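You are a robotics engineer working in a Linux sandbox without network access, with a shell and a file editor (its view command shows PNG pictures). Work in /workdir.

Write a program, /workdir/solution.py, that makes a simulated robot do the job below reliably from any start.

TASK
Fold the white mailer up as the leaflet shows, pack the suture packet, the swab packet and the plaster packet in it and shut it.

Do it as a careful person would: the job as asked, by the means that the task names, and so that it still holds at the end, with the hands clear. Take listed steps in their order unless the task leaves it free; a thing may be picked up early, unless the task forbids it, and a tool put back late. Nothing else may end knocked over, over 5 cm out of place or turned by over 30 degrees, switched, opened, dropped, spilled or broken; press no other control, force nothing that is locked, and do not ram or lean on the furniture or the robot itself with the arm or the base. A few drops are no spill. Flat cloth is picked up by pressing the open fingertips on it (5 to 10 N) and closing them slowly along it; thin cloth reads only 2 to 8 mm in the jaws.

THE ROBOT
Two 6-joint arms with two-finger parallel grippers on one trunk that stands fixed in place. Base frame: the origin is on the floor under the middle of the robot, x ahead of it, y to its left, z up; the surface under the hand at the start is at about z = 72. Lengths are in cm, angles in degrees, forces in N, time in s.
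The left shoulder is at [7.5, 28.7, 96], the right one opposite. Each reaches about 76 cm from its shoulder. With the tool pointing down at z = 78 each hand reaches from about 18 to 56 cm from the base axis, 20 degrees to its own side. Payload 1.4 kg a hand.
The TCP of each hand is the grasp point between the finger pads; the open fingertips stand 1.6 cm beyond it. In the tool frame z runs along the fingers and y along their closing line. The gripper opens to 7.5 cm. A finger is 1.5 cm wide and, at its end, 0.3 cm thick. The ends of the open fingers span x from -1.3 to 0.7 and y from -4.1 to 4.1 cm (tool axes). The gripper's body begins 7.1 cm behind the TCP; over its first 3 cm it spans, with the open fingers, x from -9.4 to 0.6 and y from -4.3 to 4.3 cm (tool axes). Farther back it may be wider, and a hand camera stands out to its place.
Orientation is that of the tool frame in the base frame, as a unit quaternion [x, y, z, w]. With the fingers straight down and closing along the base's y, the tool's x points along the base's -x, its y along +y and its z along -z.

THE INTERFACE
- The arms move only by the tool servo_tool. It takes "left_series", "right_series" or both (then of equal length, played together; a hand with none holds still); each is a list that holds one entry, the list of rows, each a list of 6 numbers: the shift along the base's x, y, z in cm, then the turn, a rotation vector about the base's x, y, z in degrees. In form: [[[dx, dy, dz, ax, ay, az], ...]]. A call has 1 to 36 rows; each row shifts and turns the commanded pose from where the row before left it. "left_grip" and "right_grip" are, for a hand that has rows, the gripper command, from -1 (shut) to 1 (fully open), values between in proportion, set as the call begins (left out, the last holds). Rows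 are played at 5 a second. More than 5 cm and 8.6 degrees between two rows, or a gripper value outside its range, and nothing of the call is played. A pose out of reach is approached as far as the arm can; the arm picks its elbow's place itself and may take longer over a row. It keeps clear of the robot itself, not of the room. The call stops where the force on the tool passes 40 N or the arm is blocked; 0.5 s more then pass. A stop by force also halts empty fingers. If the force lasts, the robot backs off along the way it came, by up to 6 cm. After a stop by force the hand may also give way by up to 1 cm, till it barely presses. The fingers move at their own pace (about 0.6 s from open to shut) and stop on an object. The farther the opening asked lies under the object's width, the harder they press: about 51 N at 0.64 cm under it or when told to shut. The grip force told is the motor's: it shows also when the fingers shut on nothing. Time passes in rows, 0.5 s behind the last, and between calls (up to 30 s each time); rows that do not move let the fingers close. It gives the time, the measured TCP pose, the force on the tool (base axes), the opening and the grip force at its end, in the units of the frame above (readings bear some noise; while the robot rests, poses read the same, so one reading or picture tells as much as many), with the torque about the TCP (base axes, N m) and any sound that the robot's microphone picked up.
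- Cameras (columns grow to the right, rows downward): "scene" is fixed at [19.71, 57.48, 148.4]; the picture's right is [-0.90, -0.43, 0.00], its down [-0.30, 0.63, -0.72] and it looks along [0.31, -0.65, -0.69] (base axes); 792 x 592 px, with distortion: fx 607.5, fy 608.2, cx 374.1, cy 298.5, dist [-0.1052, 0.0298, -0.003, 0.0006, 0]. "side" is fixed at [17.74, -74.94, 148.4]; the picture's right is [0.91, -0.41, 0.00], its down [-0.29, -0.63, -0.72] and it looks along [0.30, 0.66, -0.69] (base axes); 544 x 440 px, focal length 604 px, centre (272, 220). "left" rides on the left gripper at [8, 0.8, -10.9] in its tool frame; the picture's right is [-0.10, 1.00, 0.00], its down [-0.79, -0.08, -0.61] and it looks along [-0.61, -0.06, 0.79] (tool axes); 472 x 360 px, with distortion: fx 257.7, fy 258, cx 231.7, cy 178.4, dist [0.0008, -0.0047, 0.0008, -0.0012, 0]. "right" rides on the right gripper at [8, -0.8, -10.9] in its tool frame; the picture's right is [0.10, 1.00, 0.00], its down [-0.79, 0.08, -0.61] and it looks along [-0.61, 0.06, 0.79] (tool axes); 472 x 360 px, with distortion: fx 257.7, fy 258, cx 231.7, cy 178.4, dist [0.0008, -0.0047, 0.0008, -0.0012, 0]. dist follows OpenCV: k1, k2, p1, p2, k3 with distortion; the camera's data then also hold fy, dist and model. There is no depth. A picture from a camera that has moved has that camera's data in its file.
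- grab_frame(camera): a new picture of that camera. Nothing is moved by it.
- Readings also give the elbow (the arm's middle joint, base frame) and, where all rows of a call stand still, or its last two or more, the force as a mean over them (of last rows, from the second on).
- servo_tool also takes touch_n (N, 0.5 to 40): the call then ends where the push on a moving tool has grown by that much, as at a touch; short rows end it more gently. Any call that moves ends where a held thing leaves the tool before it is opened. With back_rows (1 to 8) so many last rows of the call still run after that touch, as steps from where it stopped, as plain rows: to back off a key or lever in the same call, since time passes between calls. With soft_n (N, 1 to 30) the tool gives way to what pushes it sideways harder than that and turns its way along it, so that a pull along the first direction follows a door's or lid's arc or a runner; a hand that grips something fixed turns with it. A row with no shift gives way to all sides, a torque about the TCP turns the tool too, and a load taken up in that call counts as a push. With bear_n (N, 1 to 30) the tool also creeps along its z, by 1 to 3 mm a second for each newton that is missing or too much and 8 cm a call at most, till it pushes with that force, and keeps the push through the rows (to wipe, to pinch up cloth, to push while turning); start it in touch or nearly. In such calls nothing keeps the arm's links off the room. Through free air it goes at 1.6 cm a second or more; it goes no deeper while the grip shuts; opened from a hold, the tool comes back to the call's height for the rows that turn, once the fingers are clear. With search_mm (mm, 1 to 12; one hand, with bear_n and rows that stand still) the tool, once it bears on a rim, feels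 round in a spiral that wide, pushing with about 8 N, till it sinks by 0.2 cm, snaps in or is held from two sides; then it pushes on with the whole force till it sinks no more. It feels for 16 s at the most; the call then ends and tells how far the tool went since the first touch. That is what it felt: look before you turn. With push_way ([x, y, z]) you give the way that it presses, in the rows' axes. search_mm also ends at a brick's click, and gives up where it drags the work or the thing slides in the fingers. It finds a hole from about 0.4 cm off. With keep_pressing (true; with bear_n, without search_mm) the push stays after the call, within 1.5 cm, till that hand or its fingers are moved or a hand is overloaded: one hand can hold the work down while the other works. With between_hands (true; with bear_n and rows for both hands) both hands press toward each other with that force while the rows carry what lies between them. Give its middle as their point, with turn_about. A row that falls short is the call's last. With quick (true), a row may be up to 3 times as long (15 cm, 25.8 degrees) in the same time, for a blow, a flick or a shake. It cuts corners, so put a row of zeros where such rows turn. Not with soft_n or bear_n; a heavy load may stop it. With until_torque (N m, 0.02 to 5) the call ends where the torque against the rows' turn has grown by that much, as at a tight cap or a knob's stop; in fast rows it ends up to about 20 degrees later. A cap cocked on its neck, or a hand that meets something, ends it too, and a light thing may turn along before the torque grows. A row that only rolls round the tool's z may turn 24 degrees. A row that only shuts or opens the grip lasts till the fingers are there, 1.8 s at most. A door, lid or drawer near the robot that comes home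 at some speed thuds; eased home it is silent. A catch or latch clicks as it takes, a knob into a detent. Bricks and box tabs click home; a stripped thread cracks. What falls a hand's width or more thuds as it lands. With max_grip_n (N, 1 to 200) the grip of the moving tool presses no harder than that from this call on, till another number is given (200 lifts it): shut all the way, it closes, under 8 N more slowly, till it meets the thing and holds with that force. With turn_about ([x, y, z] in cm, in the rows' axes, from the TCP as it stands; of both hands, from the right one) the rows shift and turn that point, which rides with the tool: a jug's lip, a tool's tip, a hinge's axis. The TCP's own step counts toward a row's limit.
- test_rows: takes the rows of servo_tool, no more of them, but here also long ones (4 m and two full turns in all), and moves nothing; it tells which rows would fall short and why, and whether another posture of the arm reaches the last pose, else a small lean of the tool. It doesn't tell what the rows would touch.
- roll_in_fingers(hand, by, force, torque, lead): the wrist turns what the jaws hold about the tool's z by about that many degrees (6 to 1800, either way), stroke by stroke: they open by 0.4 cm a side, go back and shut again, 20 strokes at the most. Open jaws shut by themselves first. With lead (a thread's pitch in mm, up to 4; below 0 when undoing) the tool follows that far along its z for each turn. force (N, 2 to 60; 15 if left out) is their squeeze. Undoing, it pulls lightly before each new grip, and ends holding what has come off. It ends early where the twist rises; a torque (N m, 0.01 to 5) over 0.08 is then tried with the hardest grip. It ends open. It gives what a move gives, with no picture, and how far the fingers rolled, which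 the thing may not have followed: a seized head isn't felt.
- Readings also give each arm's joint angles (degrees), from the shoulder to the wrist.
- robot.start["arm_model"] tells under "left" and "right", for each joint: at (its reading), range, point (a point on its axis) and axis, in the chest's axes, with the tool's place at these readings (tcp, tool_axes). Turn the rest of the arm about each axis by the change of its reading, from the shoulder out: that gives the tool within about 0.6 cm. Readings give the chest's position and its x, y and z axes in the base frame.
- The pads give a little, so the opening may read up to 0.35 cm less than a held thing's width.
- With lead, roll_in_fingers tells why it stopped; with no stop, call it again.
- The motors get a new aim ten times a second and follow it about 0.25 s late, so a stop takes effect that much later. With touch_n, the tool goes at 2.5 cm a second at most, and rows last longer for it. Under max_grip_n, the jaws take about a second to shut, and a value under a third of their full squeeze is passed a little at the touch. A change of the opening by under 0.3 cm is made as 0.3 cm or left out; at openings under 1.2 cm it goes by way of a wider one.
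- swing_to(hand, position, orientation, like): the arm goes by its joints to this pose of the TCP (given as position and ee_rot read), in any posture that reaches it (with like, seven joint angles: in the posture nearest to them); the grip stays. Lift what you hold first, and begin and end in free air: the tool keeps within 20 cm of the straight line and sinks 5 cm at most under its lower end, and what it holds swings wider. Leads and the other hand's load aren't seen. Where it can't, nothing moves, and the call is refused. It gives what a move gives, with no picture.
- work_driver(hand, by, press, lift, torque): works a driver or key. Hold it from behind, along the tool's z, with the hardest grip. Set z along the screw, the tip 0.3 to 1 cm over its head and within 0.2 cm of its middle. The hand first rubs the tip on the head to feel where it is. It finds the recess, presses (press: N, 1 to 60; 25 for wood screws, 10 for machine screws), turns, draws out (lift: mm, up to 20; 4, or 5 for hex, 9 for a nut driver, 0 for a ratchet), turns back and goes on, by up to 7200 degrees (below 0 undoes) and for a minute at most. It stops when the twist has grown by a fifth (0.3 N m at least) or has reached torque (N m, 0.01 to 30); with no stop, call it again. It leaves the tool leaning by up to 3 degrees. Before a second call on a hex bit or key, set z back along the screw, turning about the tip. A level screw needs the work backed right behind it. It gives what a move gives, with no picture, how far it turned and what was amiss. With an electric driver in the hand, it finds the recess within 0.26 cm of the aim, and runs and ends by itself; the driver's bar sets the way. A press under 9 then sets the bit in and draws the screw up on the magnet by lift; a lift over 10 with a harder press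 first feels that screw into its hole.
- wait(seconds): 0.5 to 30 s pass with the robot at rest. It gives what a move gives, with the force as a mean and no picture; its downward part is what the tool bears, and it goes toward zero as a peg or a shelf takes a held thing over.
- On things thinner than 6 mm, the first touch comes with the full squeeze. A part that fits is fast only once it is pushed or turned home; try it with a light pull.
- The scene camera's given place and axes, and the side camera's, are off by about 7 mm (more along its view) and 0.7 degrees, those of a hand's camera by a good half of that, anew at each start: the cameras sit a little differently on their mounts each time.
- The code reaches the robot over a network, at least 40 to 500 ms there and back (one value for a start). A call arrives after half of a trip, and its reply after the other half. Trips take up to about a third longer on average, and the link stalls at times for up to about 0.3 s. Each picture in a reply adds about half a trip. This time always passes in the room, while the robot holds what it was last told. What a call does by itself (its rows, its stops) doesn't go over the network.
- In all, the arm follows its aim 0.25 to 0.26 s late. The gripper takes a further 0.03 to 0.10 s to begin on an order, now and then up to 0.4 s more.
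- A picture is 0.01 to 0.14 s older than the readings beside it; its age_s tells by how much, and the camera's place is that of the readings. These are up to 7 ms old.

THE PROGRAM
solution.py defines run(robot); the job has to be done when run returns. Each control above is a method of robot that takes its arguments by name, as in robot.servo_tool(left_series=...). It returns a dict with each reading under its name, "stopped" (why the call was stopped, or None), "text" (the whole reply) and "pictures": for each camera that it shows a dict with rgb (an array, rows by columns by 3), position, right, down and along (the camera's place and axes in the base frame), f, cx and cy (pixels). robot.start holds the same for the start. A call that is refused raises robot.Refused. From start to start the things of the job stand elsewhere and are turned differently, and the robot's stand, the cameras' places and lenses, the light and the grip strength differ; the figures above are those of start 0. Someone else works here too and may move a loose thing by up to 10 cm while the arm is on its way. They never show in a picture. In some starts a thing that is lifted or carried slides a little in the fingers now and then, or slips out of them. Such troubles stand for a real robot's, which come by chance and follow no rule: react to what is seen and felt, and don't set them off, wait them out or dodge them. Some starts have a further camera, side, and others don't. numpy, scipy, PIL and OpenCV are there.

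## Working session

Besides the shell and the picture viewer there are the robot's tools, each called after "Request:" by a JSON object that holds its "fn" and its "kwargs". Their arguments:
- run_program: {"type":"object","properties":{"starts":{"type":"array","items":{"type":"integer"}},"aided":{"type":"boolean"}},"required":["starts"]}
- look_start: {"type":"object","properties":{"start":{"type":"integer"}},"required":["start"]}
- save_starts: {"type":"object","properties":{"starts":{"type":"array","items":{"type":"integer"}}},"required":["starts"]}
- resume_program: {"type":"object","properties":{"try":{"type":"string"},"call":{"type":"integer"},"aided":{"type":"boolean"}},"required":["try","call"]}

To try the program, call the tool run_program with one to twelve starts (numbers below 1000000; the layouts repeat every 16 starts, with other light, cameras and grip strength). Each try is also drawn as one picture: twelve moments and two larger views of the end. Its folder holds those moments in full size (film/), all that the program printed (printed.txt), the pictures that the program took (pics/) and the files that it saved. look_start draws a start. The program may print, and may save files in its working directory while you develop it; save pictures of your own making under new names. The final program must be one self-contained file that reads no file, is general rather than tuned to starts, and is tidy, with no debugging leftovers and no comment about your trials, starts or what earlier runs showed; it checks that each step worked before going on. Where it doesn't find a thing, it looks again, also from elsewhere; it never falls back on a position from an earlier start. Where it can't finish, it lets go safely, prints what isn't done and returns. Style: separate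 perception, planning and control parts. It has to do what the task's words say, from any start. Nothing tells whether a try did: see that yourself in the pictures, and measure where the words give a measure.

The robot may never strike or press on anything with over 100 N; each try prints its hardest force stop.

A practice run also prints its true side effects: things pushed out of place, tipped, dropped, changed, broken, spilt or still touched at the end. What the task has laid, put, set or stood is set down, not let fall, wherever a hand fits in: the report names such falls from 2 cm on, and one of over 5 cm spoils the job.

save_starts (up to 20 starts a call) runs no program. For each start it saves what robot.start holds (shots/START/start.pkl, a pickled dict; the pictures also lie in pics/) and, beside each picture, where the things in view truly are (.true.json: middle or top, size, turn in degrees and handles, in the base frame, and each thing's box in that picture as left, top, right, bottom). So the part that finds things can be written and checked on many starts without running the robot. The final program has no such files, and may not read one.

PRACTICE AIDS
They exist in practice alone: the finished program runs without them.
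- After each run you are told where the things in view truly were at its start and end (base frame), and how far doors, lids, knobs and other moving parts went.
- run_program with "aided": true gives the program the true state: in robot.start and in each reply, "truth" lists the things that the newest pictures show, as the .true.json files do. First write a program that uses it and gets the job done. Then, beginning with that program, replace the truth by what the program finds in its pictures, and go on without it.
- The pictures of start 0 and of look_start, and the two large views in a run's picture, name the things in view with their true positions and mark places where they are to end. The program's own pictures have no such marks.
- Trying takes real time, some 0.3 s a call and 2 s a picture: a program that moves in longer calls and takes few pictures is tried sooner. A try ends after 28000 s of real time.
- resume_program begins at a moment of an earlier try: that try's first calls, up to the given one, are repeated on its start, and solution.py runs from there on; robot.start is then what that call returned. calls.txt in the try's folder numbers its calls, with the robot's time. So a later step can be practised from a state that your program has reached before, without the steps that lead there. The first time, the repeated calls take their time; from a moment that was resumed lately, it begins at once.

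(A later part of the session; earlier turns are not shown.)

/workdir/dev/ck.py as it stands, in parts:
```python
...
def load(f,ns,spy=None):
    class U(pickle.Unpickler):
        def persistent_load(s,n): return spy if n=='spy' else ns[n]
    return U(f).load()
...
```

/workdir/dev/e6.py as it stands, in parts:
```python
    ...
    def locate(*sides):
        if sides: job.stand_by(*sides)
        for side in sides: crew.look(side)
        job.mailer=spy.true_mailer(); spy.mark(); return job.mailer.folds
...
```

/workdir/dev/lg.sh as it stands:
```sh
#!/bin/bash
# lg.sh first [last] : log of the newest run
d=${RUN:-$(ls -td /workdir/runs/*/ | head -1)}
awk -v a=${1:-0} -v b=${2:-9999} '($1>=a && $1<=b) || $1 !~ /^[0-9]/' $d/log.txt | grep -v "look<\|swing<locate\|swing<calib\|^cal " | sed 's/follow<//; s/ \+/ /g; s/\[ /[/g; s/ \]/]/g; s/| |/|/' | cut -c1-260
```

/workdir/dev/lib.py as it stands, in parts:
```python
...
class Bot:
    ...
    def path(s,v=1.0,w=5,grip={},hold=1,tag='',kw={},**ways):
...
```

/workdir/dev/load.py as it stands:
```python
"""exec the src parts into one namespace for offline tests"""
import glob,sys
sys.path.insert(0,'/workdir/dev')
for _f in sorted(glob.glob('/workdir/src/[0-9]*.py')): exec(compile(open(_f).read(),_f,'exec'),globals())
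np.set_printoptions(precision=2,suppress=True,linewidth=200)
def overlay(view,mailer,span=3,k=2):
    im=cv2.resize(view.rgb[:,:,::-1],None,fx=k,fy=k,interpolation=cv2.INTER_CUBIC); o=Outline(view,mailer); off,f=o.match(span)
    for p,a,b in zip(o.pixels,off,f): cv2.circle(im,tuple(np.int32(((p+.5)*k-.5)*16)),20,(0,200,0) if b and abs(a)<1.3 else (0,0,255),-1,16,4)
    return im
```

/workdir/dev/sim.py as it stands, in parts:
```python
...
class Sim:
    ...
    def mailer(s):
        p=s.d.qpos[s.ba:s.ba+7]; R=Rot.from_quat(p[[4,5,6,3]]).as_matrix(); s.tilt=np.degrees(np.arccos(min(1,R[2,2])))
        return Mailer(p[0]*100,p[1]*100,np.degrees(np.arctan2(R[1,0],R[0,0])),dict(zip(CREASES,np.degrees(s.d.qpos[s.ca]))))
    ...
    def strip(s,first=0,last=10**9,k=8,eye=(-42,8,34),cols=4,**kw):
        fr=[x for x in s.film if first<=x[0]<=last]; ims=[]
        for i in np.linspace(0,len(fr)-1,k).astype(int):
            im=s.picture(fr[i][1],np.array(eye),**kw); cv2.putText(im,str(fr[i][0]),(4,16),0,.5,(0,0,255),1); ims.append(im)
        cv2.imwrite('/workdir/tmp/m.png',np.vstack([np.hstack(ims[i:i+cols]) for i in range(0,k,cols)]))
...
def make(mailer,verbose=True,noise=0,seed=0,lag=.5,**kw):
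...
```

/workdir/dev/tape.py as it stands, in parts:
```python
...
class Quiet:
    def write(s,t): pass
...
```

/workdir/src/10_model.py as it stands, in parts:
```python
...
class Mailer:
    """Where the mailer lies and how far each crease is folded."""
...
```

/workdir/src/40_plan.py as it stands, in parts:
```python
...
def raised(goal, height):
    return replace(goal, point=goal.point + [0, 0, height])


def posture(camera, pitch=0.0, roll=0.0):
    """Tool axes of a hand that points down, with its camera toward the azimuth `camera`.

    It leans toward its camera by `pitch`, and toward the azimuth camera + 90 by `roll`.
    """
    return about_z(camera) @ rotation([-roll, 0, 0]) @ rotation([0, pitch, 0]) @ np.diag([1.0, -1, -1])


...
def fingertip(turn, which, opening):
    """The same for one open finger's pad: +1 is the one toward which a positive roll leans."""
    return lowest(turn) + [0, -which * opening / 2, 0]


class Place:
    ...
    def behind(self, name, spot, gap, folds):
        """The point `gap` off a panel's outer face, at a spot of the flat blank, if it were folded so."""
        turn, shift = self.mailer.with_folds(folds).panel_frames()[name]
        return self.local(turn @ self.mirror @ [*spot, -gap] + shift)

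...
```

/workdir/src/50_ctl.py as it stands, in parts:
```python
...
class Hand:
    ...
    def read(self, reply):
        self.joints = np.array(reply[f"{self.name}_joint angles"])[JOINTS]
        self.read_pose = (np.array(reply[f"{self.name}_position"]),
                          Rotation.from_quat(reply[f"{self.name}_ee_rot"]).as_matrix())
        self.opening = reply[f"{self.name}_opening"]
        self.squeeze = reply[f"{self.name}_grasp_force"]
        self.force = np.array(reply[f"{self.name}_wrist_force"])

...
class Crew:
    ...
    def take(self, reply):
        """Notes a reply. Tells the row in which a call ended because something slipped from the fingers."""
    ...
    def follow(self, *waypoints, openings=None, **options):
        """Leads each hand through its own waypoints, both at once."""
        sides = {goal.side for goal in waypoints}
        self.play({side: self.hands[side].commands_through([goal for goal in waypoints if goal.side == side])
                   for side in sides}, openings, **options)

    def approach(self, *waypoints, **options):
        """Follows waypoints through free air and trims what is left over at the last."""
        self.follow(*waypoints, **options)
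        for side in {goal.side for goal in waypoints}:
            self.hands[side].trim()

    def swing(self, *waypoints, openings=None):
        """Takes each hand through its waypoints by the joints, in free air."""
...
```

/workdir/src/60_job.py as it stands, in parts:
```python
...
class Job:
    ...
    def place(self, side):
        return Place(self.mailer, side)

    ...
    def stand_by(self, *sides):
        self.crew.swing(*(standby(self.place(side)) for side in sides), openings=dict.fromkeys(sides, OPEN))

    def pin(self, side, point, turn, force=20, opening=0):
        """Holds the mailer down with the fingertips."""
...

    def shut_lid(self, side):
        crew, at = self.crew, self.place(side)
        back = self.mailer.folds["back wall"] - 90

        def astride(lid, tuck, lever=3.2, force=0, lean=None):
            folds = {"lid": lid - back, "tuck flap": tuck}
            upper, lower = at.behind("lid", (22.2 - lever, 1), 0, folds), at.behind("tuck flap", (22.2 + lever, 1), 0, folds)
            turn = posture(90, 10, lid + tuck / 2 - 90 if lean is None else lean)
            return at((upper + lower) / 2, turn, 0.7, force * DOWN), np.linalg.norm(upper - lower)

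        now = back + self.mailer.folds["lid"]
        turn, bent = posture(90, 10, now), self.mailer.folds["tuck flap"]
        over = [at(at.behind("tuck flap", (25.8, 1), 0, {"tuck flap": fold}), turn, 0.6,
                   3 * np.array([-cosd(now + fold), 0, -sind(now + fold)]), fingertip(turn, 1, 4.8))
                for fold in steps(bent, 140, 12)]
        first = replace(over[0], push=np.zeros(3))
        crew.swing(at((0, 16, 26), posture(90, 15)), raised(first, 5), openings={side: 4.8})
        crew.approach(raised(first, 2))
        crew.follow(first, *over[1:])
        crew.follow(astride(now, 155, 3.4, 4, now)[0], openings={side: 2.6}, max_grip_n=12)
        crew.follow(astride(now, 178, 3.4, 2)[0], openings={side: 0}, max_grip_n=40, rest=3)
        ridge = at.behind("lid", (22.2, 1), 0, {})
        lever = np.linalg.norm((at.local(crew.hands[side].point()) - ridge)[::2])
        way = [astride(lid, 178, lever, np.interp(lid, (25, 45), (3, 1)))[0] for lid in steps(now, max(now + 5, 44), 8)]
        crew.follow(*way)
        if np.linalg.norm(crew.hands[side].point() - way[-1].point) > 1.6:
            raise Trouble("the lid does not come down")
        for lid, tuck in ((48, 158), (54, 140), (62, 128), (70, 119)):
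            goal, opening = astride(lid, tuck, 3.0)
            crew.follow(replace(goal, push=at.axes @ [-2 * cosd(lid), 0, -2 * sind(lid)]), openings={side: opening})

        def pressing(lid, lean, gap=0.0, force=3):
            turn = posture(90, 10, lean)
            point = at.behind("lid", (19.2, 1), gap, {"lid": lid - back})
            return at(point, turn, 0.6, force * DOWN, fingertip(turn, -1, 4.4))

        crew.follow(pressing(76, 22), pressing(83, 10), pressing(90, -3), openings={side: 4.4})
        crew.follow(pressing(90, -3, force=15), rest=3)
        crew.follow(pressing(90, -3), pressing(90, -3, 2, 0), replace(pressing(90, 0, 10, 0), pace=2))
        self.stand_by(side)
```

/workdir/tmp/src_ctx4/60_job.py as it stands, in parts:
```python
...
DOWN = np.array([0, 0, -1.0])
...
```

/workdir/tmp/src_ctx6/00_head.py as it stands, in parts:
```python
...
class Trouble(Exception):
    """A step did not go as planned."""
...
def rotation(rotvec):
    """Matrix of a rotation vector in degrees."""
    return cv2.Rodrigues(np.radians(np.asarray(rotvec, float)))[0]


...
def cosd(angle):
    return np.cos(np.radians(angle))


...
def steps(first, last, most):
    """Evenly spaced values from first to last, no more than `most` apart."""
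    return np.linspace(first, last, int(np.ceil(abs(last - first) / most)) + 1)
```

```bash
cd /workdir && cat dev/sim.py tmp/s3.py; ls runs | tail -20; ls runs/045_start3 runs/045_start3/pics | head -80
```

```text
"""Own MuJoCo stand-in of robot + mailer, for designing moves. Sim(start, mailer) acts as `robot`."""
import mujoco, pickle, copy
from load import *
import geo
from scipy.spatial.transform import Rotation as Rot
ST=pickle.load(open('/workdir/shots/10/start.pkl','rb'))
def f(v): return ' '.join(f'{x:.5f}' for x in np.ravel(v))
def short(n): return n.replace('white mailer ','').replace('right ','R').replace('left ','L').replace(' wall','').replace('wall ','').replace('front ear','fe').replace('back ear','be').replace('lid wing','wing').replace(' flap','').replace('outer','out').replace('inner','in')
def clen(n): return {'front':18.2,'back':18.2,'lid':16.7,'tuck':15.8,'fe':5.5,'be':5.5,'out':10.8,'top':10.3,'in':10.3,'wing':9.5}[short(n).lstrip('LR')]
PACK={'suture':(9.5,4.8),'swab':(7,5.4),'plaster':(8.5,4.2)}
class Sim:
    class Refused(Exception): pass
    def __init__(s,mailer,q0=None,packets={},mu=1.3,lag=.5):
        s.arm={h:Arm(ST,g) for h,g in(('left',1),('right',-1))}; A='';B='';ACT='';EQ=''; s.verts={}
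        def mesh(name,v,extra):
            nonlocal A
            A+=f'<mesh name="{name}" vertex="{f(v/100)}"/>'; s.verts[name]=v
            return f'<geom name="{name}" type="mesh" mesh="{name}" {extra}/>'
        for h,a in s.arm.items():
            P=geo.arm_parts(geo.KIN[h],h,a.home,0); on={1:['upper'],2:['fore','elbow'],3:['j4','l4','j5'],4:[],5:['plate','motor','crank','bar','cam']}
            ex=f'contype="2" conaffinity="0" priority="1" mass="0.001" condim="3" friction="{mu}"'
            for i in range(6):
                B+=f'<body name="{h}{i}" gravcomp="1"><inertial pos="{f(a.points[i]/100)}" mass=".05" diaginertia=".001 .001 .001"/><joint name="{h}{i}" pos="{f(a.points[i]/100)}" axis="{f(a.axes[i])}" armature="{STIFFNESS[i]*.002}" damping="{STIFFNESS[i]*.08}" frictionloss="{STIFFNESS[i]*np.radians(FRICTION_LAG[i])*lag}" solreffriction=".004 1" solimpfriction=".99 .999 .001"/>'
                for k in on.get(i,[]): B+=mesh(f'{h[0]}.{k}',P[k],ex)
                ACT+=f'<position name="{h}{i}" joint="{h}{i}" kp="{STIFFNESS[i]}"/>'
            for sg,n in((1,'fa'),(-1,'fb')):
                B+=f'<body name="{h}{n}" gravcomp="1"><inertial pos="{f(a.tcp/100)}" mass=".03" diaginertia="1e-5 1e-5 1e-5"/><joint name="{h}{n}" type="slide" axis="{f(sg*a.tool[:,1])}" range="0 .0375" armature=".3" damping="20"/>'+''.join(mesh(f'{h[0]}.{n}{j}',P[f'{n}{j}'],ex) for j in range(4))+'</body>'
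            B+='</body>'*6; ACT+=f'<position name="{h}g" joint="{h}fa" kp="16000" kv="100" forcerange="-100 100"/>'; EQ+=f'<joint joint1="{h}fa" joint2="{h}fb" solref=".004 1" solimp=".99 .999 .001"/>'
        def panel(n):
            p=PANELS[n]; o=p.outline
            x=f'<body name="{short(n)}">'+('<freejoint name="box"/>' if n=='floor' else f'<joint name="{short(n)}" pos="{f([p.crease[0]/100,p.crease[1]/100,.0015])}" axis="{f([*p.axis,0])}" range="-30 176" armature="2e-5" damping="{clen(n)*3e-4}" stiffness=".5" frictionloss=".001" solreffriction=".004 1" solimpfriction=".99 .999 .001"/>')
            ex='contype="1" conaffinity="3" density="150" friction=".45" condim="3"'
            if short(n) in('Lin','Rin'): o=o-[0,.08]*np.sign(o)*(np.abs(o)>20)
            if len(o)==4 and 'inner' not in n:
                lo,hi=o.min(0),o.max(0); s.verts[short(n)]=np.array([[*a,z] for a in o for z in(0,.3)])
                x+=f'<geom name="{short(n)}" type="box" pos="{f([*(lo+hi)/200,.0015])}" size="{f([*(hi-lo)/200,.0015])}" {ex}/>'
            else: x+=mesh(short(n),np.array([[*a,z] for a in o for z in(0,.3)]),ex)
            return x+''.join(panel(c) for c in CREASES if PANELS[c].parent==n)+'</body>'
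        B+=panel('floor')
        for n,(x,y,yaw) in packets.items():
            L,W=PACK[n]; s.verts[n]=geo.boxv([-L/2,L/2],[-W/2,W/2],[-.8,.8]); B+=f'<body name="{n}" pos="{x/100} {y/100} .728" euler="0 0 {yaw}"><freejoint/><geom name="{n}" type="box" size="{L/200} {W/200} .008" mass=".015" contype="1" conaffinity="3" friction=".5"/></body>'
        s.m=m=mujoco.MjModel.from_xml_string(f'<mujoco><option timestep=".002" integrator="implicitfast" cone="elliptic" impratio="20"/><default><geom solref=".004 1" solimp=".97 .999 .0005"/></default><asset>{A}</asset><worldbody><geom name="table" type="plane" pos="0 0 .72" size="2 2 .1" contype="1" conaffinity="3" friction=".45"/>{B}</worldbody><actuator>{ACT}</actuator><equality>{EQ}</equality></mujoco>')
        s.d=d=mujoco.MjData(m); adr=lambda n:m.joint(n).qposadr[0]
        s.ja={h:[adr(f'{h}{i}') for i in range(6)] for h in s.arm}; s.ca=np.array([adr(short(n)) for n in CREASES]); s.cj=np.array([m.joint(short(n)).id for n in CREASES]); s.ba=adr('box')
        s.My=np.array([clen(n)*.007 for n in CREASES]); s.rest=np.array([mailer.folds[n] for n in CREASES],float); s.top=np.where(s.rest>0,np.maximum(s.rest/.53,s.rest/.8+23),10.); s.locked=set()
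        d.qpos[s.ca]=np.radians(s.rest); d.qpos[s.ba:s.ba+7]=[*mailer.origin/100,cosd(mailer.yaw/2),0,0,sind(mailer.yaw/2)]
        s.q={};s.cmd={};s.g={};s.gt={}
        for h,g in(('left',1),('right',-1)):
            w=parked(g); a=s.arm[h]; s.q[h]=a.solve(w.point,w.turn,np.array(ST[h+'_joint angles'])[JOINTS],TIP,a.limits); s.cmd[h]=a.pose(s.q[h]); s.g[h]=s.gt[h]=7.5
            d.qpos[s.ja[h]]=np.radians(s.q[h]-a.home); d.qpos[adr(h+'fa')]=d.qpos[adr(h+'fb')]=.0375
        for side in(1,-1):
            if mailer.folds[part(side,'wall top')]==90: s.locked.add(side)
        s.n=0; s.film=[]; s.touch={}; s.guard=[]; s.tick(); s.start=dict(ST,**s.reply())
    def mailer(s):
        p=s.d.qpos[s.ba:s.ba+7]; R=Rot.from_quat(p[[4,5,6,3]]).as_matrix(); s.tilt=np.degrees(np.arccos(min(1,R[2,2])))
        return Mailer(p[0]*100,p[1]*100,np.degrees(np.arctan2(R[1,0],R[0,0])),dict(zip(CREASES,np.degrees(s.d.qpos[s.ca]))))
    def tick(s):
        m,d=s.m,s.d; th=np.degrees(d.qpos[s.ca]); s.rest+=np.maximum(th-s.top,0)*np.where(th>60,.55,np.where(th>25,.8,.15)); s.top=np.maximum(s.top,th)
        k=s.My*np.interp(s.top,(12,28),(s.unbroken,1))/np.radians(np.maximum(s.top-s.rest,10)); rest=s.rest.copy(); m.dof_frictionloss[m.jnt_dofadr[s.cj]]=s.My*.07
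        for side in(1,-1):
            i=[CREASES.index(part(side,n)) for n in('outer wall','wall top','inner wall')]
            if side not in s.locked and abs(th[i[0]]-90)<7 and abs(th[i].sum()-270)<6: s.locked.add(side); s.sound='click'
            if side in s.locked: k[i]=3; rest[i]=90
        m.jnt_stiffness[s.cj]=k; m.qpos_spring[s.ca]=np.radians(rest)
        for h,a in s.arm.items():
            i=m.actuator(h+'0').id; d.ctrl[i:i+6]=np.radians(s.q[h]-a.home); s.g[h]+=np.clip(s.gt[h]-s.g[h],-.2,.2); d.ctrl[i+6]=s.g[h]/200-(.003 if s.g[h]<.01 else 0)
        mujoco.mj_step(m,d,10)
    def note(s):
        m,d=s.m,s.d; F=np.zeros(6); tot={}
        for i,c in enumerate(d.contact):
            a,b=sorted(m.geom(g).name for g in c.geom); 
            if '.' in b: a,b=b,a
            if '.' in a or s.all and 'table' not in(a,b):
                mujoco.mj_contactForce(m,d,i,F); tot[a+'>'+b]=tot.get(a+'>'+b,0)+np.linalg.norm(F[:3])
        for k,v in tot.items():
            if v>.05: s.touch[k]=max(s.touch.get(k,0),v)
        s.film.append((s.n,d.qpos.copy()))
        if s.watch and len(s.film)%s.every==0:
            M=s.mailer(); t=' '.join(f'{k}:{v:.1f}' for k,v in tot.items() if v>.05 and k[0] in s.who)
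            if t: print('    ',s.n,f'{M.x:.1f} {M.yaw:.1f} T{s.tilt:.0f}',' '.join(f'{short(n)}={v:.0f}' for n,v in M.folds.items() if short(n) in s.watch),t)
    unbroken=3; watch=(); every=2; who='l'
    all=False; check=True; avoid=()
    def reply(s,**more):
        r=dict(stopped=None,t=s.d.time,pictures={},**more)
        if getattr(s,'sound',None): r['heard']=s.sound; s.sound=None
        for h,a in s.arm.items():
            q=np.degrees(s.d.qpos[s.ja[h]])+a.home; p,R=a.pose(q)
            r.update({h+'_position':p,h+'_ee_rot':Rot.from_matrix(R).as_quat(),h+'_joint angles':np.insert(q,2,0),h+'_opening':round(s.d.joint(h+'fa').qpos[0]*200,2),h+'_wrist_force':np.zeros(3),h+'_grasp_force':max(0,-s.d.actuator(h+'g').force[0]/2)})
        return r
    def servo_tool(s,max_grip_n=None,**a):
        s.n+=1; s.touch={}; s.guard=[]; H=[h for h in s.arm if h+'_series' in a]; n=len(a[H[0]+'_series'][0]); worst=[(9,),(9,),(9,)]; more={}
        for h in H:
            if h+'_grip' in a: s.gt[h]=(a[h+'_grip']+1)*3.75
            if max_grip_n: s.m.actuator(h+'g').forcerange=np.array([-2,2])*min(max_grip_n,51)
        for i in range(n):
            q0=dict(s.q); q1=dict(s.q)
            for h in H:
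                r=np.array(a[h+'_series'][0][i]); s.cmd[h]=s.cmd[h][0]+r[:3],rotation(r[3:])@s.cmd[h][1]
                q=s.arm[h].solve(*s.cmd[h],s.q[h],np.zeros(3),s.arm[h].limits+[[-2],[2]])
                if q is None: more['out of reach']=1
                else: q1[h]=q
            for t in np.arange(1,11)/10: s.q={h:q0[h]+t*(q1[h]-q0[h]) for h in q0}; s.tick()
            s.note()
            if s.check and (i%3==0 or i==n-1):
                A={h:geo.arm_parts(geo.KIN[h],h,s.q[h],s.g[h]) for h in s.q}
                worst[0]=min(worst[0],geo.nearest(A['left'],A['right'],3),key=lambda x:x[0])
                for h in H: worst[1]=min(worst[1],geo.nearest({k:v for k,v in A[h].items() if k!='upper'},{'beam':geo.BEAM},3),key=lambda x:x[0])
                if s.avoid:
                    B={n:s.verts[n]@s.d.xmat[s.m.geom(n).bodyid[0]].reshape(3,3).T+s.d.xpos[s.m.geom(n).bodyid[0]]*100 for n in s.avoid}
                    for h in H: worst[2]=min(worst[2],geo.nearest({k:v for k,v in A[h].items() if k!='upper'},B,3),key=lambda x:x[0])
        s.guard=[f'GUARD {w[0]:.1f} {w[1]} {w[2]}' for w in worst if w[0]<2.5]
        for _ in range(25): s.tick()
        s.note(); return s.reply(**more)
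    def wait(s,seconds):
        s.n+=1; s.touch={}; s.guard=[]
        for _ in range(int(seconds*50)): s.tick()
        s.note(); return s.reply()
    def picture(s,qpos,eye,at=(0,0,6),f=620,W=400,H=310):
        m=s.m; d=mujoco.MjData(m); d.qpos[:]=qpos; mujoco.mj_kinematics(m,d); parts=[]; c=np.r_[qpos[s.ba:s.ba+2]*100,72]
        for n,v in s.verts.items():
            if n[2:] in('upper','elbow','fore'): continue
            b=m.geom(n).bodyid[0]; col=(200,140,110) if n[:2]=='l.' else (110,180,110) if n[:2]=='r.' else (170,220,255) if n[1:] in('fe','be','wing') else (255,230,200) if n[1:] in('in','top') else (60,60,230) if n in PACK else (250,250,250)
            parts.append((v@d.xmat[b].reshape(3,3).T+d.xpos[b]*100,col))
        return geo.draw(geo.vcam(c+eye,c+at,f,W,H),parts)
    def strip(s,first=0,last=10**9,k=8,eye=(-42,8,34),cols=4,**kw):
        fr=[x for x in s.film if first<=x[0]<=last]; ims=[]
        for i in np.linspace(0,len(fr)-1,k).astype(int):
            im=s.picture(fr[i][1],np.array(eye),**kw); cv2.putText(im,str(fr[i][0]),(4,16),0,.5,(0,0,255),1); ims.append(im)
        cv2.imwrite('/workdir/tmp/m.png',np.vstack([np.hstack(ims[i:i+cols]) for i in range(0,k,cols)]))
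def folds(**k): return {n:k.get(short(n),k.get(short(n).lstrip('LR').replace('in','inn') if short(n)[1:]=='in' else short(n).lstrip('LR'),0.)) for n in CREASES}
def make(mailer,verbose=True,noise=0,seed=0,lag=.5,**kw):
    "a Job on a fresh sim, located by the truth"
    import load
    load.SAG[:]=0; load.FLEX[:]=0; load.BACKLASH[:]=0
    sim=Sim(mailer,lag=1,**kw); job=Job(sim); rng=np.random.default_rng(seed); last={}
    def locate(*a,**k):
        m=sim.mailer(); e=rng.normal(size=3)*noise*[.5,.5,2]; job.mailer=Mailer(m.x+e[0],m.y+e[1],m.yaw+e[2],{n:v+rng.normal()*noise*8 for n,v in m.folds.items()})
    for hand in job.crew.hands.values(): hand.arm.errors[12:15]=rng.normal(size=3)*noise; hand.arm.errors[3:6]=rng.normal(size=3)*noise
    job.locate=locate; locate(); take=job.crew.take
    def logged(r):
        m=sim.mailer(); ch={n:v for n,v in m.folds.items() if abs(v-last.get(n,mailer.folds[n]))>2}; last.update(ch)
        if verbose and (ch or sim.touch or sim.guard): print(f"{sim.n} t{r['t']:.0f} box {m.x:.1f} {m.y:.1f} {m.yaw:.1f}{' TILT%.0f'%sim.tilt if sim.tilt>2 else ''} |",' '.join(f'{short(n)}={v:.0f}' for n,v in ch.items()),'|',' '.join(f'{k}:{v:.1f}' for k,v in sim.touch.items()),*sim.guard,r.get('heard',''))
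        return take(r)
    job.crew.take=logged
    return sim,job

def step(sim,job,label,fn,ok=()):
    "runs fn; prints the state after it, and the hand contacts (max force), those of other parts than fingers marked"
    T={}; G={}; take=job.crew.take; m0=sim.mailer(); top=dict(m0.folds); tilt=[0]; n0=sim.n+1; S=[]
    def logged(r):
        for k,v in sim.touch.items():
            a,b=k.split('>'); k=(a[0] if a[2:4] in('fa','fb') else '!'+a if '.' in a else a)+'>'+b
            if v>T.get(k,(0,))[0]: T[k]=(v,sim.n)
        for g in sim.guard: _,d,*w=g.split(); w='-'.join(w); G[w]=min(G.get(w,(9,)),(float(d),sim.n))
        m=sim.mailer(); tilt[0]=max(tilt[0],sim.tilt); S.extend([r['heard']] if r.get('heard') else []); return take(r)
    job.crew.take=logged; f0=len(sim.film); job.locate()
    try: fn()
    except Trouble as e: print('  TROUBLE',e)
    job.crew.take=take; m=sim.mailer(); Q=np.degrees([q[sim.ca] for _,q in sim.film[f0:]]).reshape(-1,len(CREASES))
    ch=[f'{short(n)}={m.folds[n]:.0f}({lo:.0f}..{hi:.0f})' for n,lo,hi in zip(CREASES,Q.min(0),Q.max(0)) if hi-lo>6] if len(Q) else []
    print(f"{label} [{n0}-{sim.n}] t{sim.d.time:.0f} box {m.x:.1f} {m.y:.1f} {m.yaw:.0f}{' T%d'%tilt[0] if tilt[0]>2 else ''}",*ch,'|',*[f'{k}:{v:.0f}@{n}' for k,(v,n) in T.items() if k not in ok and v>.3],*[f'G:{k}={d}@{n}' for k,(d,n) in G.items()],*S)
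import sys; sys.path.insert(0,'/workdir/dev')
from sim import *
sim,job=make(Mailer(41,0,0,folds(front=88,back=88,fe=90,be=90,inn=90,top=90,out=90,wing=92,tuck=44)),verbose=False,noise=.15,seed=int(sys.argv[1]),mu=1.)
job.stand_by(1,-1); n=sim.n; sim.watch=('lid','tuck'); sim.every=4
step(sim,job,'shut',lambda:job.shut_lid(1))
sim.strip(n+4,n+15,k=8,eye=(-8,48,14),at=(0,0,10))
026_start3
027_start3
028_start3
029_start3
030_start3
031_start3
032_start3
033_start3
034_start3
035_start3
036_start3
037_start3
038_start3
039_start3
040_start3
041_start3
042_start3
043_start3
044_start3
045_start3
runs/045_start3:
calls.txt
ck_359.pkl
ck_367.pkl
ck_380.pkl
ck_390.pkl
ck_407.pkl
film
film.png
log.txt
pics
printed.txt
solution.py
views.pkl

runs/045_start3/pics:
401_scene.json
401_scene.png
414_left.json
414_left.png
422_left.json
422_left.png
423_right.json
423_right.png
437_right.json
437_right.png
446_left.json
446_left.png
447_right.json
447_right.png
464_left.json
464_left.png
465_right.json
465_right.png
467_scene.json
467_scene.png
```

```bash
cd /workdir && RUN=runs/045_start3 dev/lg.sh 380 410; cat dev/mos.py; python3 - <<'E'
import json
d=json.load(open('/workdir/shots/3/pics/000_scene.true.json'))
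t=d if isinstance(d,list) else d.get('things',d)
for x in t:
    if 'mailer' in x['name']: print(x)
E
```

```text
380 MARK 
381 t969 bend_tuck_flap box 42.1 -0.5 1 | lid=5 tuck=81 | l [3.4 2. 16.7] F[0 2 0] op0.2 g52
382 t971 bend_tuck_flap box 42.2 -0.6 1 | tuck=57 | l [3.7 2. 17.2] F[0 0 0] op0.2 g52
383 t973 let_go_of_lid box 42.1 -0.6 1 | tuck=51 | l [3.9 2. 17.2] F[0 0 2] op0.2 g52
384 t975 grip<let_go_of_lid box 42.1 -0.6 1 | lid=2 tuck=42 | l [3.8 1.9 17.3] F[0 1 3] op4.0
385 t977 let_go_of_lid box 42.1 -0.6 1 | l [-1.7 1.9 21.6] F[-3 2 0] op4.0
386 t981 swing<let_go_of_lid box 42.1 -0.6 1 | l [-0.4 16.1 25.6] F[5 -1 3] op4.0
387 t983 swing<stand_by box 42.1 -0.6 1 | l [-3.4 21. 17.8] F[-3 1 0] op7.5
388 t985 swing<stand_by box 42.1 -0.6 1 | l [-3.3 21. 17.8] F[-4 1 -1] op7.5 | r [-3.3 20.9 17.9] F[-5 0 -1] op7.5
390 MARK 
391 t990 swing<shut_lid box 42.1 -0.6 1 | l [4.9 0.7 24.6] F[-3 2 -1] op4.8
392 t992 approach box 42.1 -0.6 1 | l [2.7 1.1 22.5] F[2 0 -1] op4.8
393 t998 shut_lid box 42.1 -0.6 1 T7 | tuck=124 | l [3.9 1.1 15.4] F[6 -4 -4] op4.8
394 t1000 shut_lid box 43.0 -0.1 -3 | tuck=154 | l [3.6 1.2 12.3] F[-6 4 -3] op2.6 g2
395 t1002 shut_lid box 42.6 -0.8 0 | tuck=172 | l [4.4 1.2 12.6] F[7 -4 2] op0.8 g37
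396 t1007 shut_lid box 42.4 -0.9 0 | lid=44 | l [0.7 1.4 10.3] F[-2 3 -2] op0.8 g38
397 t1008 shut_lid box 40.3 -1.1 1 | lid=36 tuck=166 | l [1.2 1.4 10.7] F[-1 -1 1] op1.5 g2
398 t1010 shut_lid box 40.1 -1.1 1 | tuck=157 | l [0.8 1.3 10.4] F[0 -4 -3] op2.4 g3
399 t1011 shut_lid box 40.1 -1.2 1 | lid=40 tuck=153 | l [0.3 1.4 9.8] F[-1 0 -7] op2.7 g3
400 t1013 shut_lid box 40.1 -1.2 1 | lid=46 tuck=148 | l [-0.1 1.4 8.9] F[0 0 -6] op3.4 g2
401 t1019 shut_lid box 39.1 -1.6 2 | lid=22 tuck=145 | l [3.9 1.4 8.4] F[0 -1 -10] op4.5 g2
402 t1021 shut_lid box 38.7 -1.6 2 | l [4. 1.5 8.3] F[2 -1 -21] op4.4 g1
403 t1024 shut_lid box 34.2 -0.1 2 T11 | lid=13 tuck=135 | l [5.9 0.4 15.8] F[0 0 3] op4.4 g1
404 t1027 swing<stand_by box 34.0 0.2 2 | l [5.7 19.9 17.6] F[-4 1 -1] op7.5
405 t1028 swing<stand_by box 34.0 0.2 2 | l [5.6 19.8 17.5] F[-4 1 0] op7.5 | r [4.6 21.9 17.7] F[4 0 1] op7.5
407 MARK 
408 t1035 wait<<module> box 34.0 0.2 2 | 
import sys,cv2,numpy as np,os
def mosaic(files,out,cols=3,w=520):
    ims=[]
    for f in files:
        im=cv2.imread(f) if isinstance(f,str) else f
        im=cv2.resize(im,(w,int(w*0.76)),interpolation=cv2.INTER_CUBIC if im.shape[1]<w else cv2.INTER_AREA)
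        if isinstance(f,str): cv2.putText(im,os.path.basename(f)[:-4],(4,16),0,0.5,(0,0,255),1)
        ims.append(im)
    while len(ims)%cols: ims.append(ims[0]*0)
    cv2.imwrite(out,np.vstack([np.hstack(ims[i:i+cols]) for i in range(0,len(ims),cols)]))
if __name__=='__main__':
    mosaic(sys.argv[3:],'/workdir/tmp/m.png',int(sys.argv[1]),int(sys.argv[2]))
{'name': 'white mailer', 'centre': [35.3, 5.6, 72.1], 'size': [18.6, 10.8, 0.3], 'yaw': -92.0, 'tilt': 0, 'foot_top_z': [72.0, 72.3], 'box': [375, 296, 442, 381]}
{'name': 'white mailer inside', 'top': [35.7, 5.6, 72.3], 'size': [14.2, 8.1], 'yaw': -92.0}
{'name': 'white mailer right front ear', 'centre': [26.6, -5.5, 72.1], 'handles': [[26.9, -7.3, 72.1]], 'moves': 'turns', 'axis': [-1.0, 0.03, 0.0], 'pivot': [26.4, -3.1, 72.1], 'now': -0.0, 'shut_open': [90.0, 0.0], 'box': [443, 287, 470, 309]}
{'name': 'white mailer right outer wall', 'centre': [34.9, -6.9, 72.1], 'moves': 'turns', 'axis': [-1.0, 0.03, 0.0], 'pivot': [35.0, -3.7, 72.1], 'now': -0.0, 'shut_open': [90.0, 0.0], 'box': [392, 274, 446, 304]}
{'name': 'white mailer right wall top', 'centre': [34.8, -10.4, 72.1], 'moves': 'turns', 'axis': [-1.0, 0.03, 0.0], 'pivot': [34.8, -10.0, 72.1], 'now': 0.0, 'shut_open': [90.0, 0.0], 'box': [398, 272, 445, 280]}
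```

```bash
cd /workdir && python3 dev/mos.py 2 600 runs/045_start3/pics/446_left.png runs/045_start3/pics/447_right.png runs/045_start3/pics/464_left.png runs/045_start3/pics/465_right.png
```

```text
(no output)
```

View /workdir/tmp/m.png

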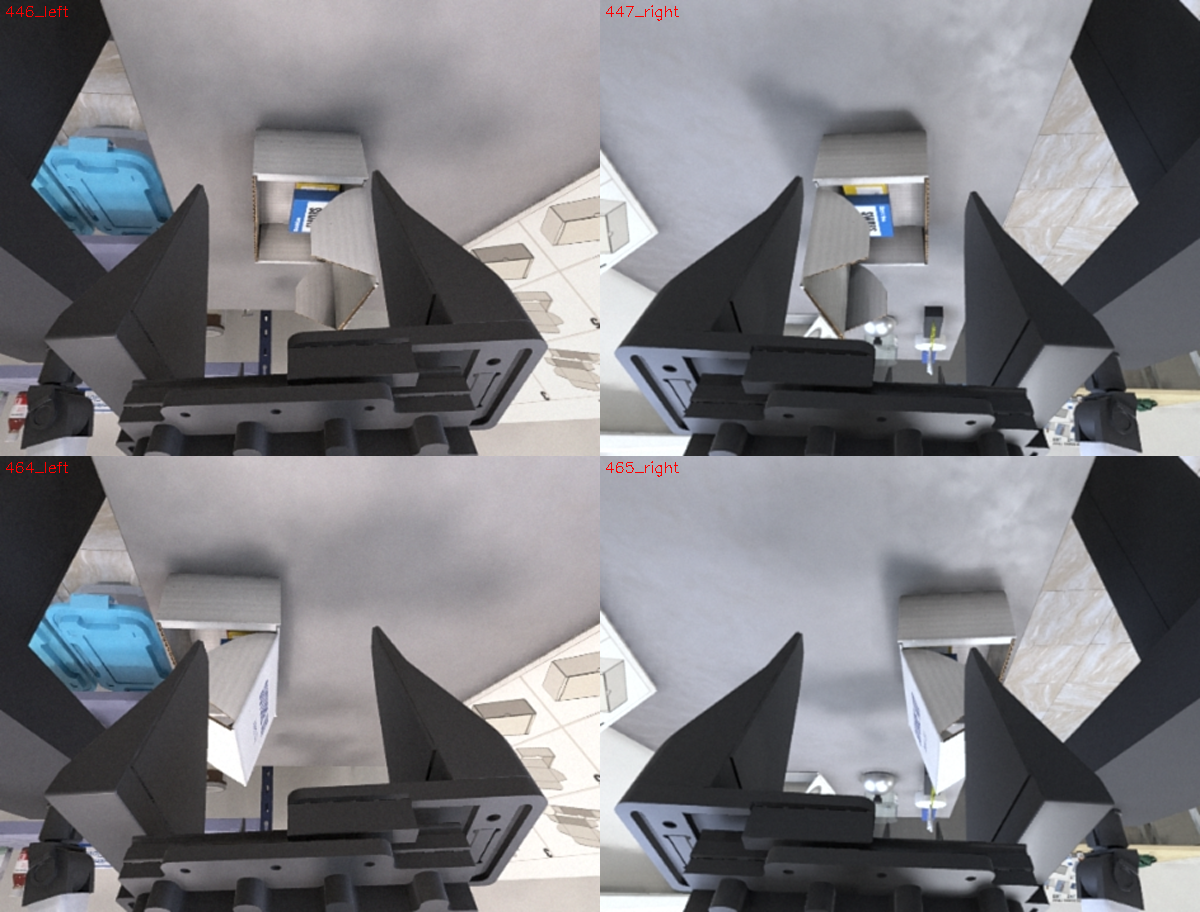

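```bash
cd /workdir && mkdir -p tmp/src_ctx7 && cp src/* tmp/src_ctx7/ && python3 - <<'E'
import re
s=open('src/60_job.py').read()
i=s.index('    def shut_lid')
s=s[:i]+'''    def shut_lid(self, side):
        crew, at, hand = self.crew, self.place(side), self.crew.hands[side]
        back = self.mailer.folds["back wall"] - 90
        now, bent = back + self.mailer.folds["lid"], self.mailer.folds["tuck flap"]

        def astride(lid, tuck, lever=3.3, force=2):
            folds = {"lid": lid - back, "tuck flap": tuck}
            upper, lower = at.behind("lid", (22.2 - lever, 1), 0, folds), at.behind("tuck flap", (22.2 + lever, 1), 0, folds)
            turn = posture(90, 10, max(lid + tuck / 2 - 90, -8))
            return at((upper + lower) / 2, turn, 0.7, force * DOWN), abs((upper - lower) @ turn[:, 1])

        def pressing(lid, lean, gap=0.0, force=2):
            turn = posture(90, 10, lean)
            point = at.behind("lid", (19.0, 1), gap, {"lid": lid - back})
            return at(point, turn, 0.6, force * DOWN, fingertip(turn, -1, 4.8))

        turn = posture(90, 10, max(now - 25, -8))
        over = [at(at.behind("tuck flap", (25.8, 1), 0, {"tuck flap": fold}), turn, 0.6, 2 * DOWN, fingertip(turn, 1, 4.8))
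                for fold in steps(bent, 110, 12)]
        first = replace(over[0], push=np.zeros(3))
        crew.swing(at((0, 16, 26), posture(90, 15)), raised(first, 5), openings={side: 4.8})
        crew.approach(raised(first, 2))
        crew.approach(first, *over[1:])
        for lid, tuck in ((0, 118), (0, 125), (15, 125), (30, 125), (45, 125), (58, 122), (69, 118)):
            goal, opening = astride(max(lid, now), tuck)
            crew.approach(goal, openings={side: opening}, max_grip_n=12)
            if np.linalg.norm(hand.point() - goal.point) > 2:
                raise Trouble("the lid does not come down")
        crew.follow(pressing(76, 22), pressing(83, 10), pressing(90, -3), openings={side: 4.8})
        crew.follow(pressing(90, -3, force=15), rest=3)
        crew.follow(pressing(90, -3), pressing(90, -3, 2, 0), replace(pressing(90, 0, 10, 0), pace=2))
        self.stand_by(side)
'''
open('src/60_job.py','w').write(s)
E
cat dev/load.py; cat > tmp/s4.py <<'E'
import sys; sys.path.insert(0,'/workdir/dev')
from sim import *
def one(seed,mu,scale,verbose=False,lid=0,tuck=42):
    sim,job=make(Mailer(41,0,0,folds(front=88,back=88,fe=90,be=90,inn=90,top=90,out=90,wing=92,tuck=tuck,lid=lid)),verbose=False,noise=.15,seed=seed,mu=mu)
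    sim.check=verbose; sim.My*=scale; sim.m.body_mass[sim.m.body('floor').id]+=.03
    job.stand_by(1,-1); n=sim.n; take=job.crew.take; L=[]
    def lg(r):
        m=sim.mailer(); L.append(f"{m.x:.0f}{'T%d'%sim.tilt if sim.tilt>3 else ''}:{m.folds['lid']:.0f}/{m.folds['tuck flap']:.0f}"); return take(r)
    job.crew.take=lg
    try: job.shut_lid(1)
    except Trouble as e: L.append(str(e))
    print(seed,mu,scale,*L[2:])
    if verbose: sim.strip(n+3,n+13,k=8,eye=(-8,48,14),at=(0,0,10))
if __name__=='__main__':
    for seed,mu,scale in((0,1,1),(1,1,2),(2,.6,1),(3,.6,2),(4,1.2,.6),(5,.8,1.4)): one(seed,mu,scale)
E
time python3 tmp/s4.py
```

```text
"""exec the src parts into one namespace for offline tests"""
import glob,sys
sys.path.insert(0,'/workdir/dev')
for _f in sorted(glob.glob('/workdir/src/[0-9]*.py')): exec(compile(open(_f).read(),_f,'exec'),globals())
np.set_printoptions(precision=2,suppress=True,linewidth=200)
def overlay(view,mailer,span=3,k=2):
    im=cv2.resize(view.rgb[:,:,::-1],None,fx=k,fy=k,interpolation=cv2.INTER_CUBIC); o=Outline(view,mailer); off,f=o.match(span)
    for p,a,b in zip(o.pixels,off,f): cv2.circle(im,tuple(np.int32(((p+.5)*k-.5)*16)),20,(0,200,0) if b and abs(a)<1.3 else (0,0,255),-1,16,4)
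    return im
0 1 1
1 1 2
2 0.6 1
3 0.6 2
4 1.2 0.6
5 0.8 1.4
real	0m6.509s
user	0m4.839s
sys	0m0.397s
```

```bash
cd /workdir && sed -i 's/\*L\[2:\])/*L)/' tmp/s4.py && python3 tmp/s4.py
```

```text
0 1 1 the left hand can't reach [45.  1. 97.]
1 1 2 the left hand can't reach [45.  1. 97.]
2 0.6 1 the left hand can't reach [45.  1. 97.]
3 0.6 2 the left hand can't reach [45.  1. 97.]
4 1.2 0.6 the left hand can't reach [45.  1. 97.]
5 0.8 1.4 the left hand can't reach [45.  1. 97.]
```

```bash
cd /workdir && sed -i 's/max(lid + tuck \/ 2 - 90, -8)/max(lid + tuck \/ 2 - 90, 0)/; s/posture(90, 10, max(now - 25, -8))/posture(90, 10, max(now - 25, 0))/' src/60_job.py && python3 tmp/s4.py
```

```text
0 1 1 41:0/42 41:0/42 41:2/94 41:2/134 41:2/134 41:5/142 40:8/141 39:19/144 39:62/137 39:73/134 40:84/94 39:92/88 39:70/100 39:69/100
1 1 2 41:0/42 41:0/42 41:2/76 41:2/119 41:1/120 41:3/140 41:6/141 the lid does not come down
2 0.6 1 41:0/42 41:0/42 41:2/93 41:1/130 41:1/130 41:5/136 40:9/136 36:9/149 36:26/145 37:38/142 36:-0/125 36:0/125 32:4/125 33:14/87
3 0.6 2 41:0/42 41:0/42 41:2/77 41:2/119 41:1/120 41:3/143 40:6/143 the lid does not come down
4 1.2 0.6 41:0/42 41:0/42 41:1/114 41:1/144 41:1/144 41:4/143 40:9/142 40:27/142 40:61/138 40:73/135 40:92/88 40:92/88 40:73/99 40:72/100
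5 0.8 1.4 41:0/42 41:0/42 41:2/77 41:2/125 41:1/126 41:4/144 40:6/144 39:18/145 39:36/144 39:51/143 39T22:88/123 39T26:95/121 37:49/83 37:50/82
```

```bash
cd /workdir && python3 - <<'E'
s=open('src/60_job.py').read()
s=s.replace("        crew.approach(first, *over[1:])","        crew.follow(first, *over[1:])")
s=s.replace("            crew.approach(goal, openings={side: opening}, max_grip_n=12)","            crew.follow(replace(goal, push=goal.push + at.axes @ [-1.5 * cosd(lid) * (lid > 0), 0, 0]), openings={side: opening}, max_grip_n=12)")
open('src/60_job.py','w').write(s)
s=open('tmp/s4.py').read()
s=s.replace("job.stand_by(1,-1); n=sim.n;","job.stand_by(1,-1); job.pin(-1,np.array([-1,9.15,6.7]),posture(180,28,-30),12); job.locate(); n=sim.n;")
s=s.replace("print(seed,mu,scale,*L)","print(seed,mu,scale,*L[2:])")
open('tmp/s4.py','w').write(s)
E
python3 tmp/s4.py
```

```text
0 1 1 41:2/97 41:2/126 41:1/126 41:7/125 41:13/124 the lid does not come down
1 1 2 41:2/78 41:1/94 the lid does not come down
2 0.6 1 41:3/94 41:2/123 41:1/124 41:7/124 41:14/122 the lid does not come down
3 0.6 2 41:2/71 41:2/91 the lid does not come down
4 1.2 0.6 41:1/113 41:2/136 41:1/137 41:7/134 41:14/132 41:49/124 41:63/120 41:74/115 40:92/88 40:92/88 40:79/97 40:78/98
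5 0.8 1.4 41:1/79 41:2/110 41:1/111 41:7/116 41:10/119 the lid does not come down
```

```bash
cd /workdir && python3 - <<'E'
s=open('src/60_job.py').read()
i=s.index('    def shut_lid')
s=s[:i]+'''    def shut_lid(self, side):
        crew, at, hand = self.crew, self.place(side), self.crew.hands[side]
        back = self.mailer.folds["back wall"] - 90
        now, bent = back + self.mailer.folds["lid"], self.mailer.folds["tuck flap"]

        def astride(lid, tuck, inward, onward, lever=3.3):
            folds = {"lid": lid - back, "tuck flap": tuck}
            upper, lower = at.behind("lid", (22.2 - lever, 1), 0, folds), at.behind("tuck flap", (22.2 + lever, 1), 0, folds)
            turn = posture(90, 10, max(lid + tuck / 2 - 90, 0))
            push = rotation([0, -lid, 0]) @ [-onward, 0, -inward]
            return at((upper + lower) / 2, turn, 0.7, push), abs((upper - lower) @ turn[:, 1])

        def pressing(lid, lean, gap=0.0, force=2):
            turn = posture(90, 10, lean)
            point = at.behind("lid", (19.0, 1), gap, {"lid": lid - back})
            return at(point, turn, 0.6, force * DOWN, fingertip(turn, -1, 4.8))

        turn = posture(90, 10, max(now - 25, 0))
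        over = [at(at.behind("tuck flap", (25.8, 1), 0, {"tuck flap": fold}), turn, 0.6, 2 * DOWN, fingertip(turn, 1, 4.8))
                for fold in steps(bent, 110, 12)]
        first = replace(over[0], push=np.zeros(3))
        crew.swing(at((0, 16, 26), posture(90, 15)), raised(first, 5), openings={side: 4.8})
        crew.approach(raised(first, 2))
        crew.follow(first, *over[1:])
        inward = 2.0
        for lid, tuck, onward in ((0, 115, 0), (0, 122, 0), (0, 122, 0), (15, 122, 3), (30, 122, 3), (45, 122, 2), (58, 122, 2), (69, 118, 2)):
            goal, opening = astride(max(lid, now), tuck, inward, onward)
            crew.follow(goal, openings={side: opening}, max_grip_n=12)
            short = at.axes.T @ (goal.point - hand.point()) @ rotation([0, -max(lid, now), 0])
            inward = np.clip(inward - 2 * short[2], -2, 8)
            if np.linalg.norm(short) > (4 if lid < 58 else 1.5):
                raise Trouble("the lid does not come down")
        crew.follow(pressing(76, 22), pressing(83, 10), pressing(90, -3), openings={side: 4.8})
        crew.follow(pressing(90, -3, force=15), rest=3)
        crew.follow(pressing(90, -3), pressing(90, -3, 2, 0), replace(pressing(90, 0, 10, 0), pace=2))
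        self.stand_by(side)
'''
open('src/60_job.py','w').write(s)
E
python3 tmp/s4.py
```

```text
0 1 1 41:2/97 41:2/124 41:2/126 41:3/130 41:8/137 41:10/137 41:23/138 41:49/132 41:63/127 41:90/89 41:92/88 41:74/99 41:73/99
1 1 2 41:2/78 41:1/102 41:1/104 41:3/118 41:6/128 41:7/131 41:11/144 the lid does not come down
2 0.6 1 41:3/94 41:2/121 41:2/123 41:2/128 40:6/140 39:6/143 37T5:7/148 37:26/145 37:38/142 36:5/132 36:6/132 33:4/126 34:15/87
3 0.6 2 41:2/71 41:2/90 41:3/105 41:3/111 41:6/131 41:6/134 41:11/145 the lid does not come down
4 1.2 0.6 41:1/113 41:1/134 41:1/135 41:1/135 41:9/134 41:14/133 41:45/130 41:61/130 41:68/126 40:92/88 40:92/88 40:80/97 40:79/97
5 0.8 1.4 41:1/79 41:2/108 41:2/114 41:3/127 41:6/137 41:7/138 41:20/139 41:40/135 the lid does not come down
```

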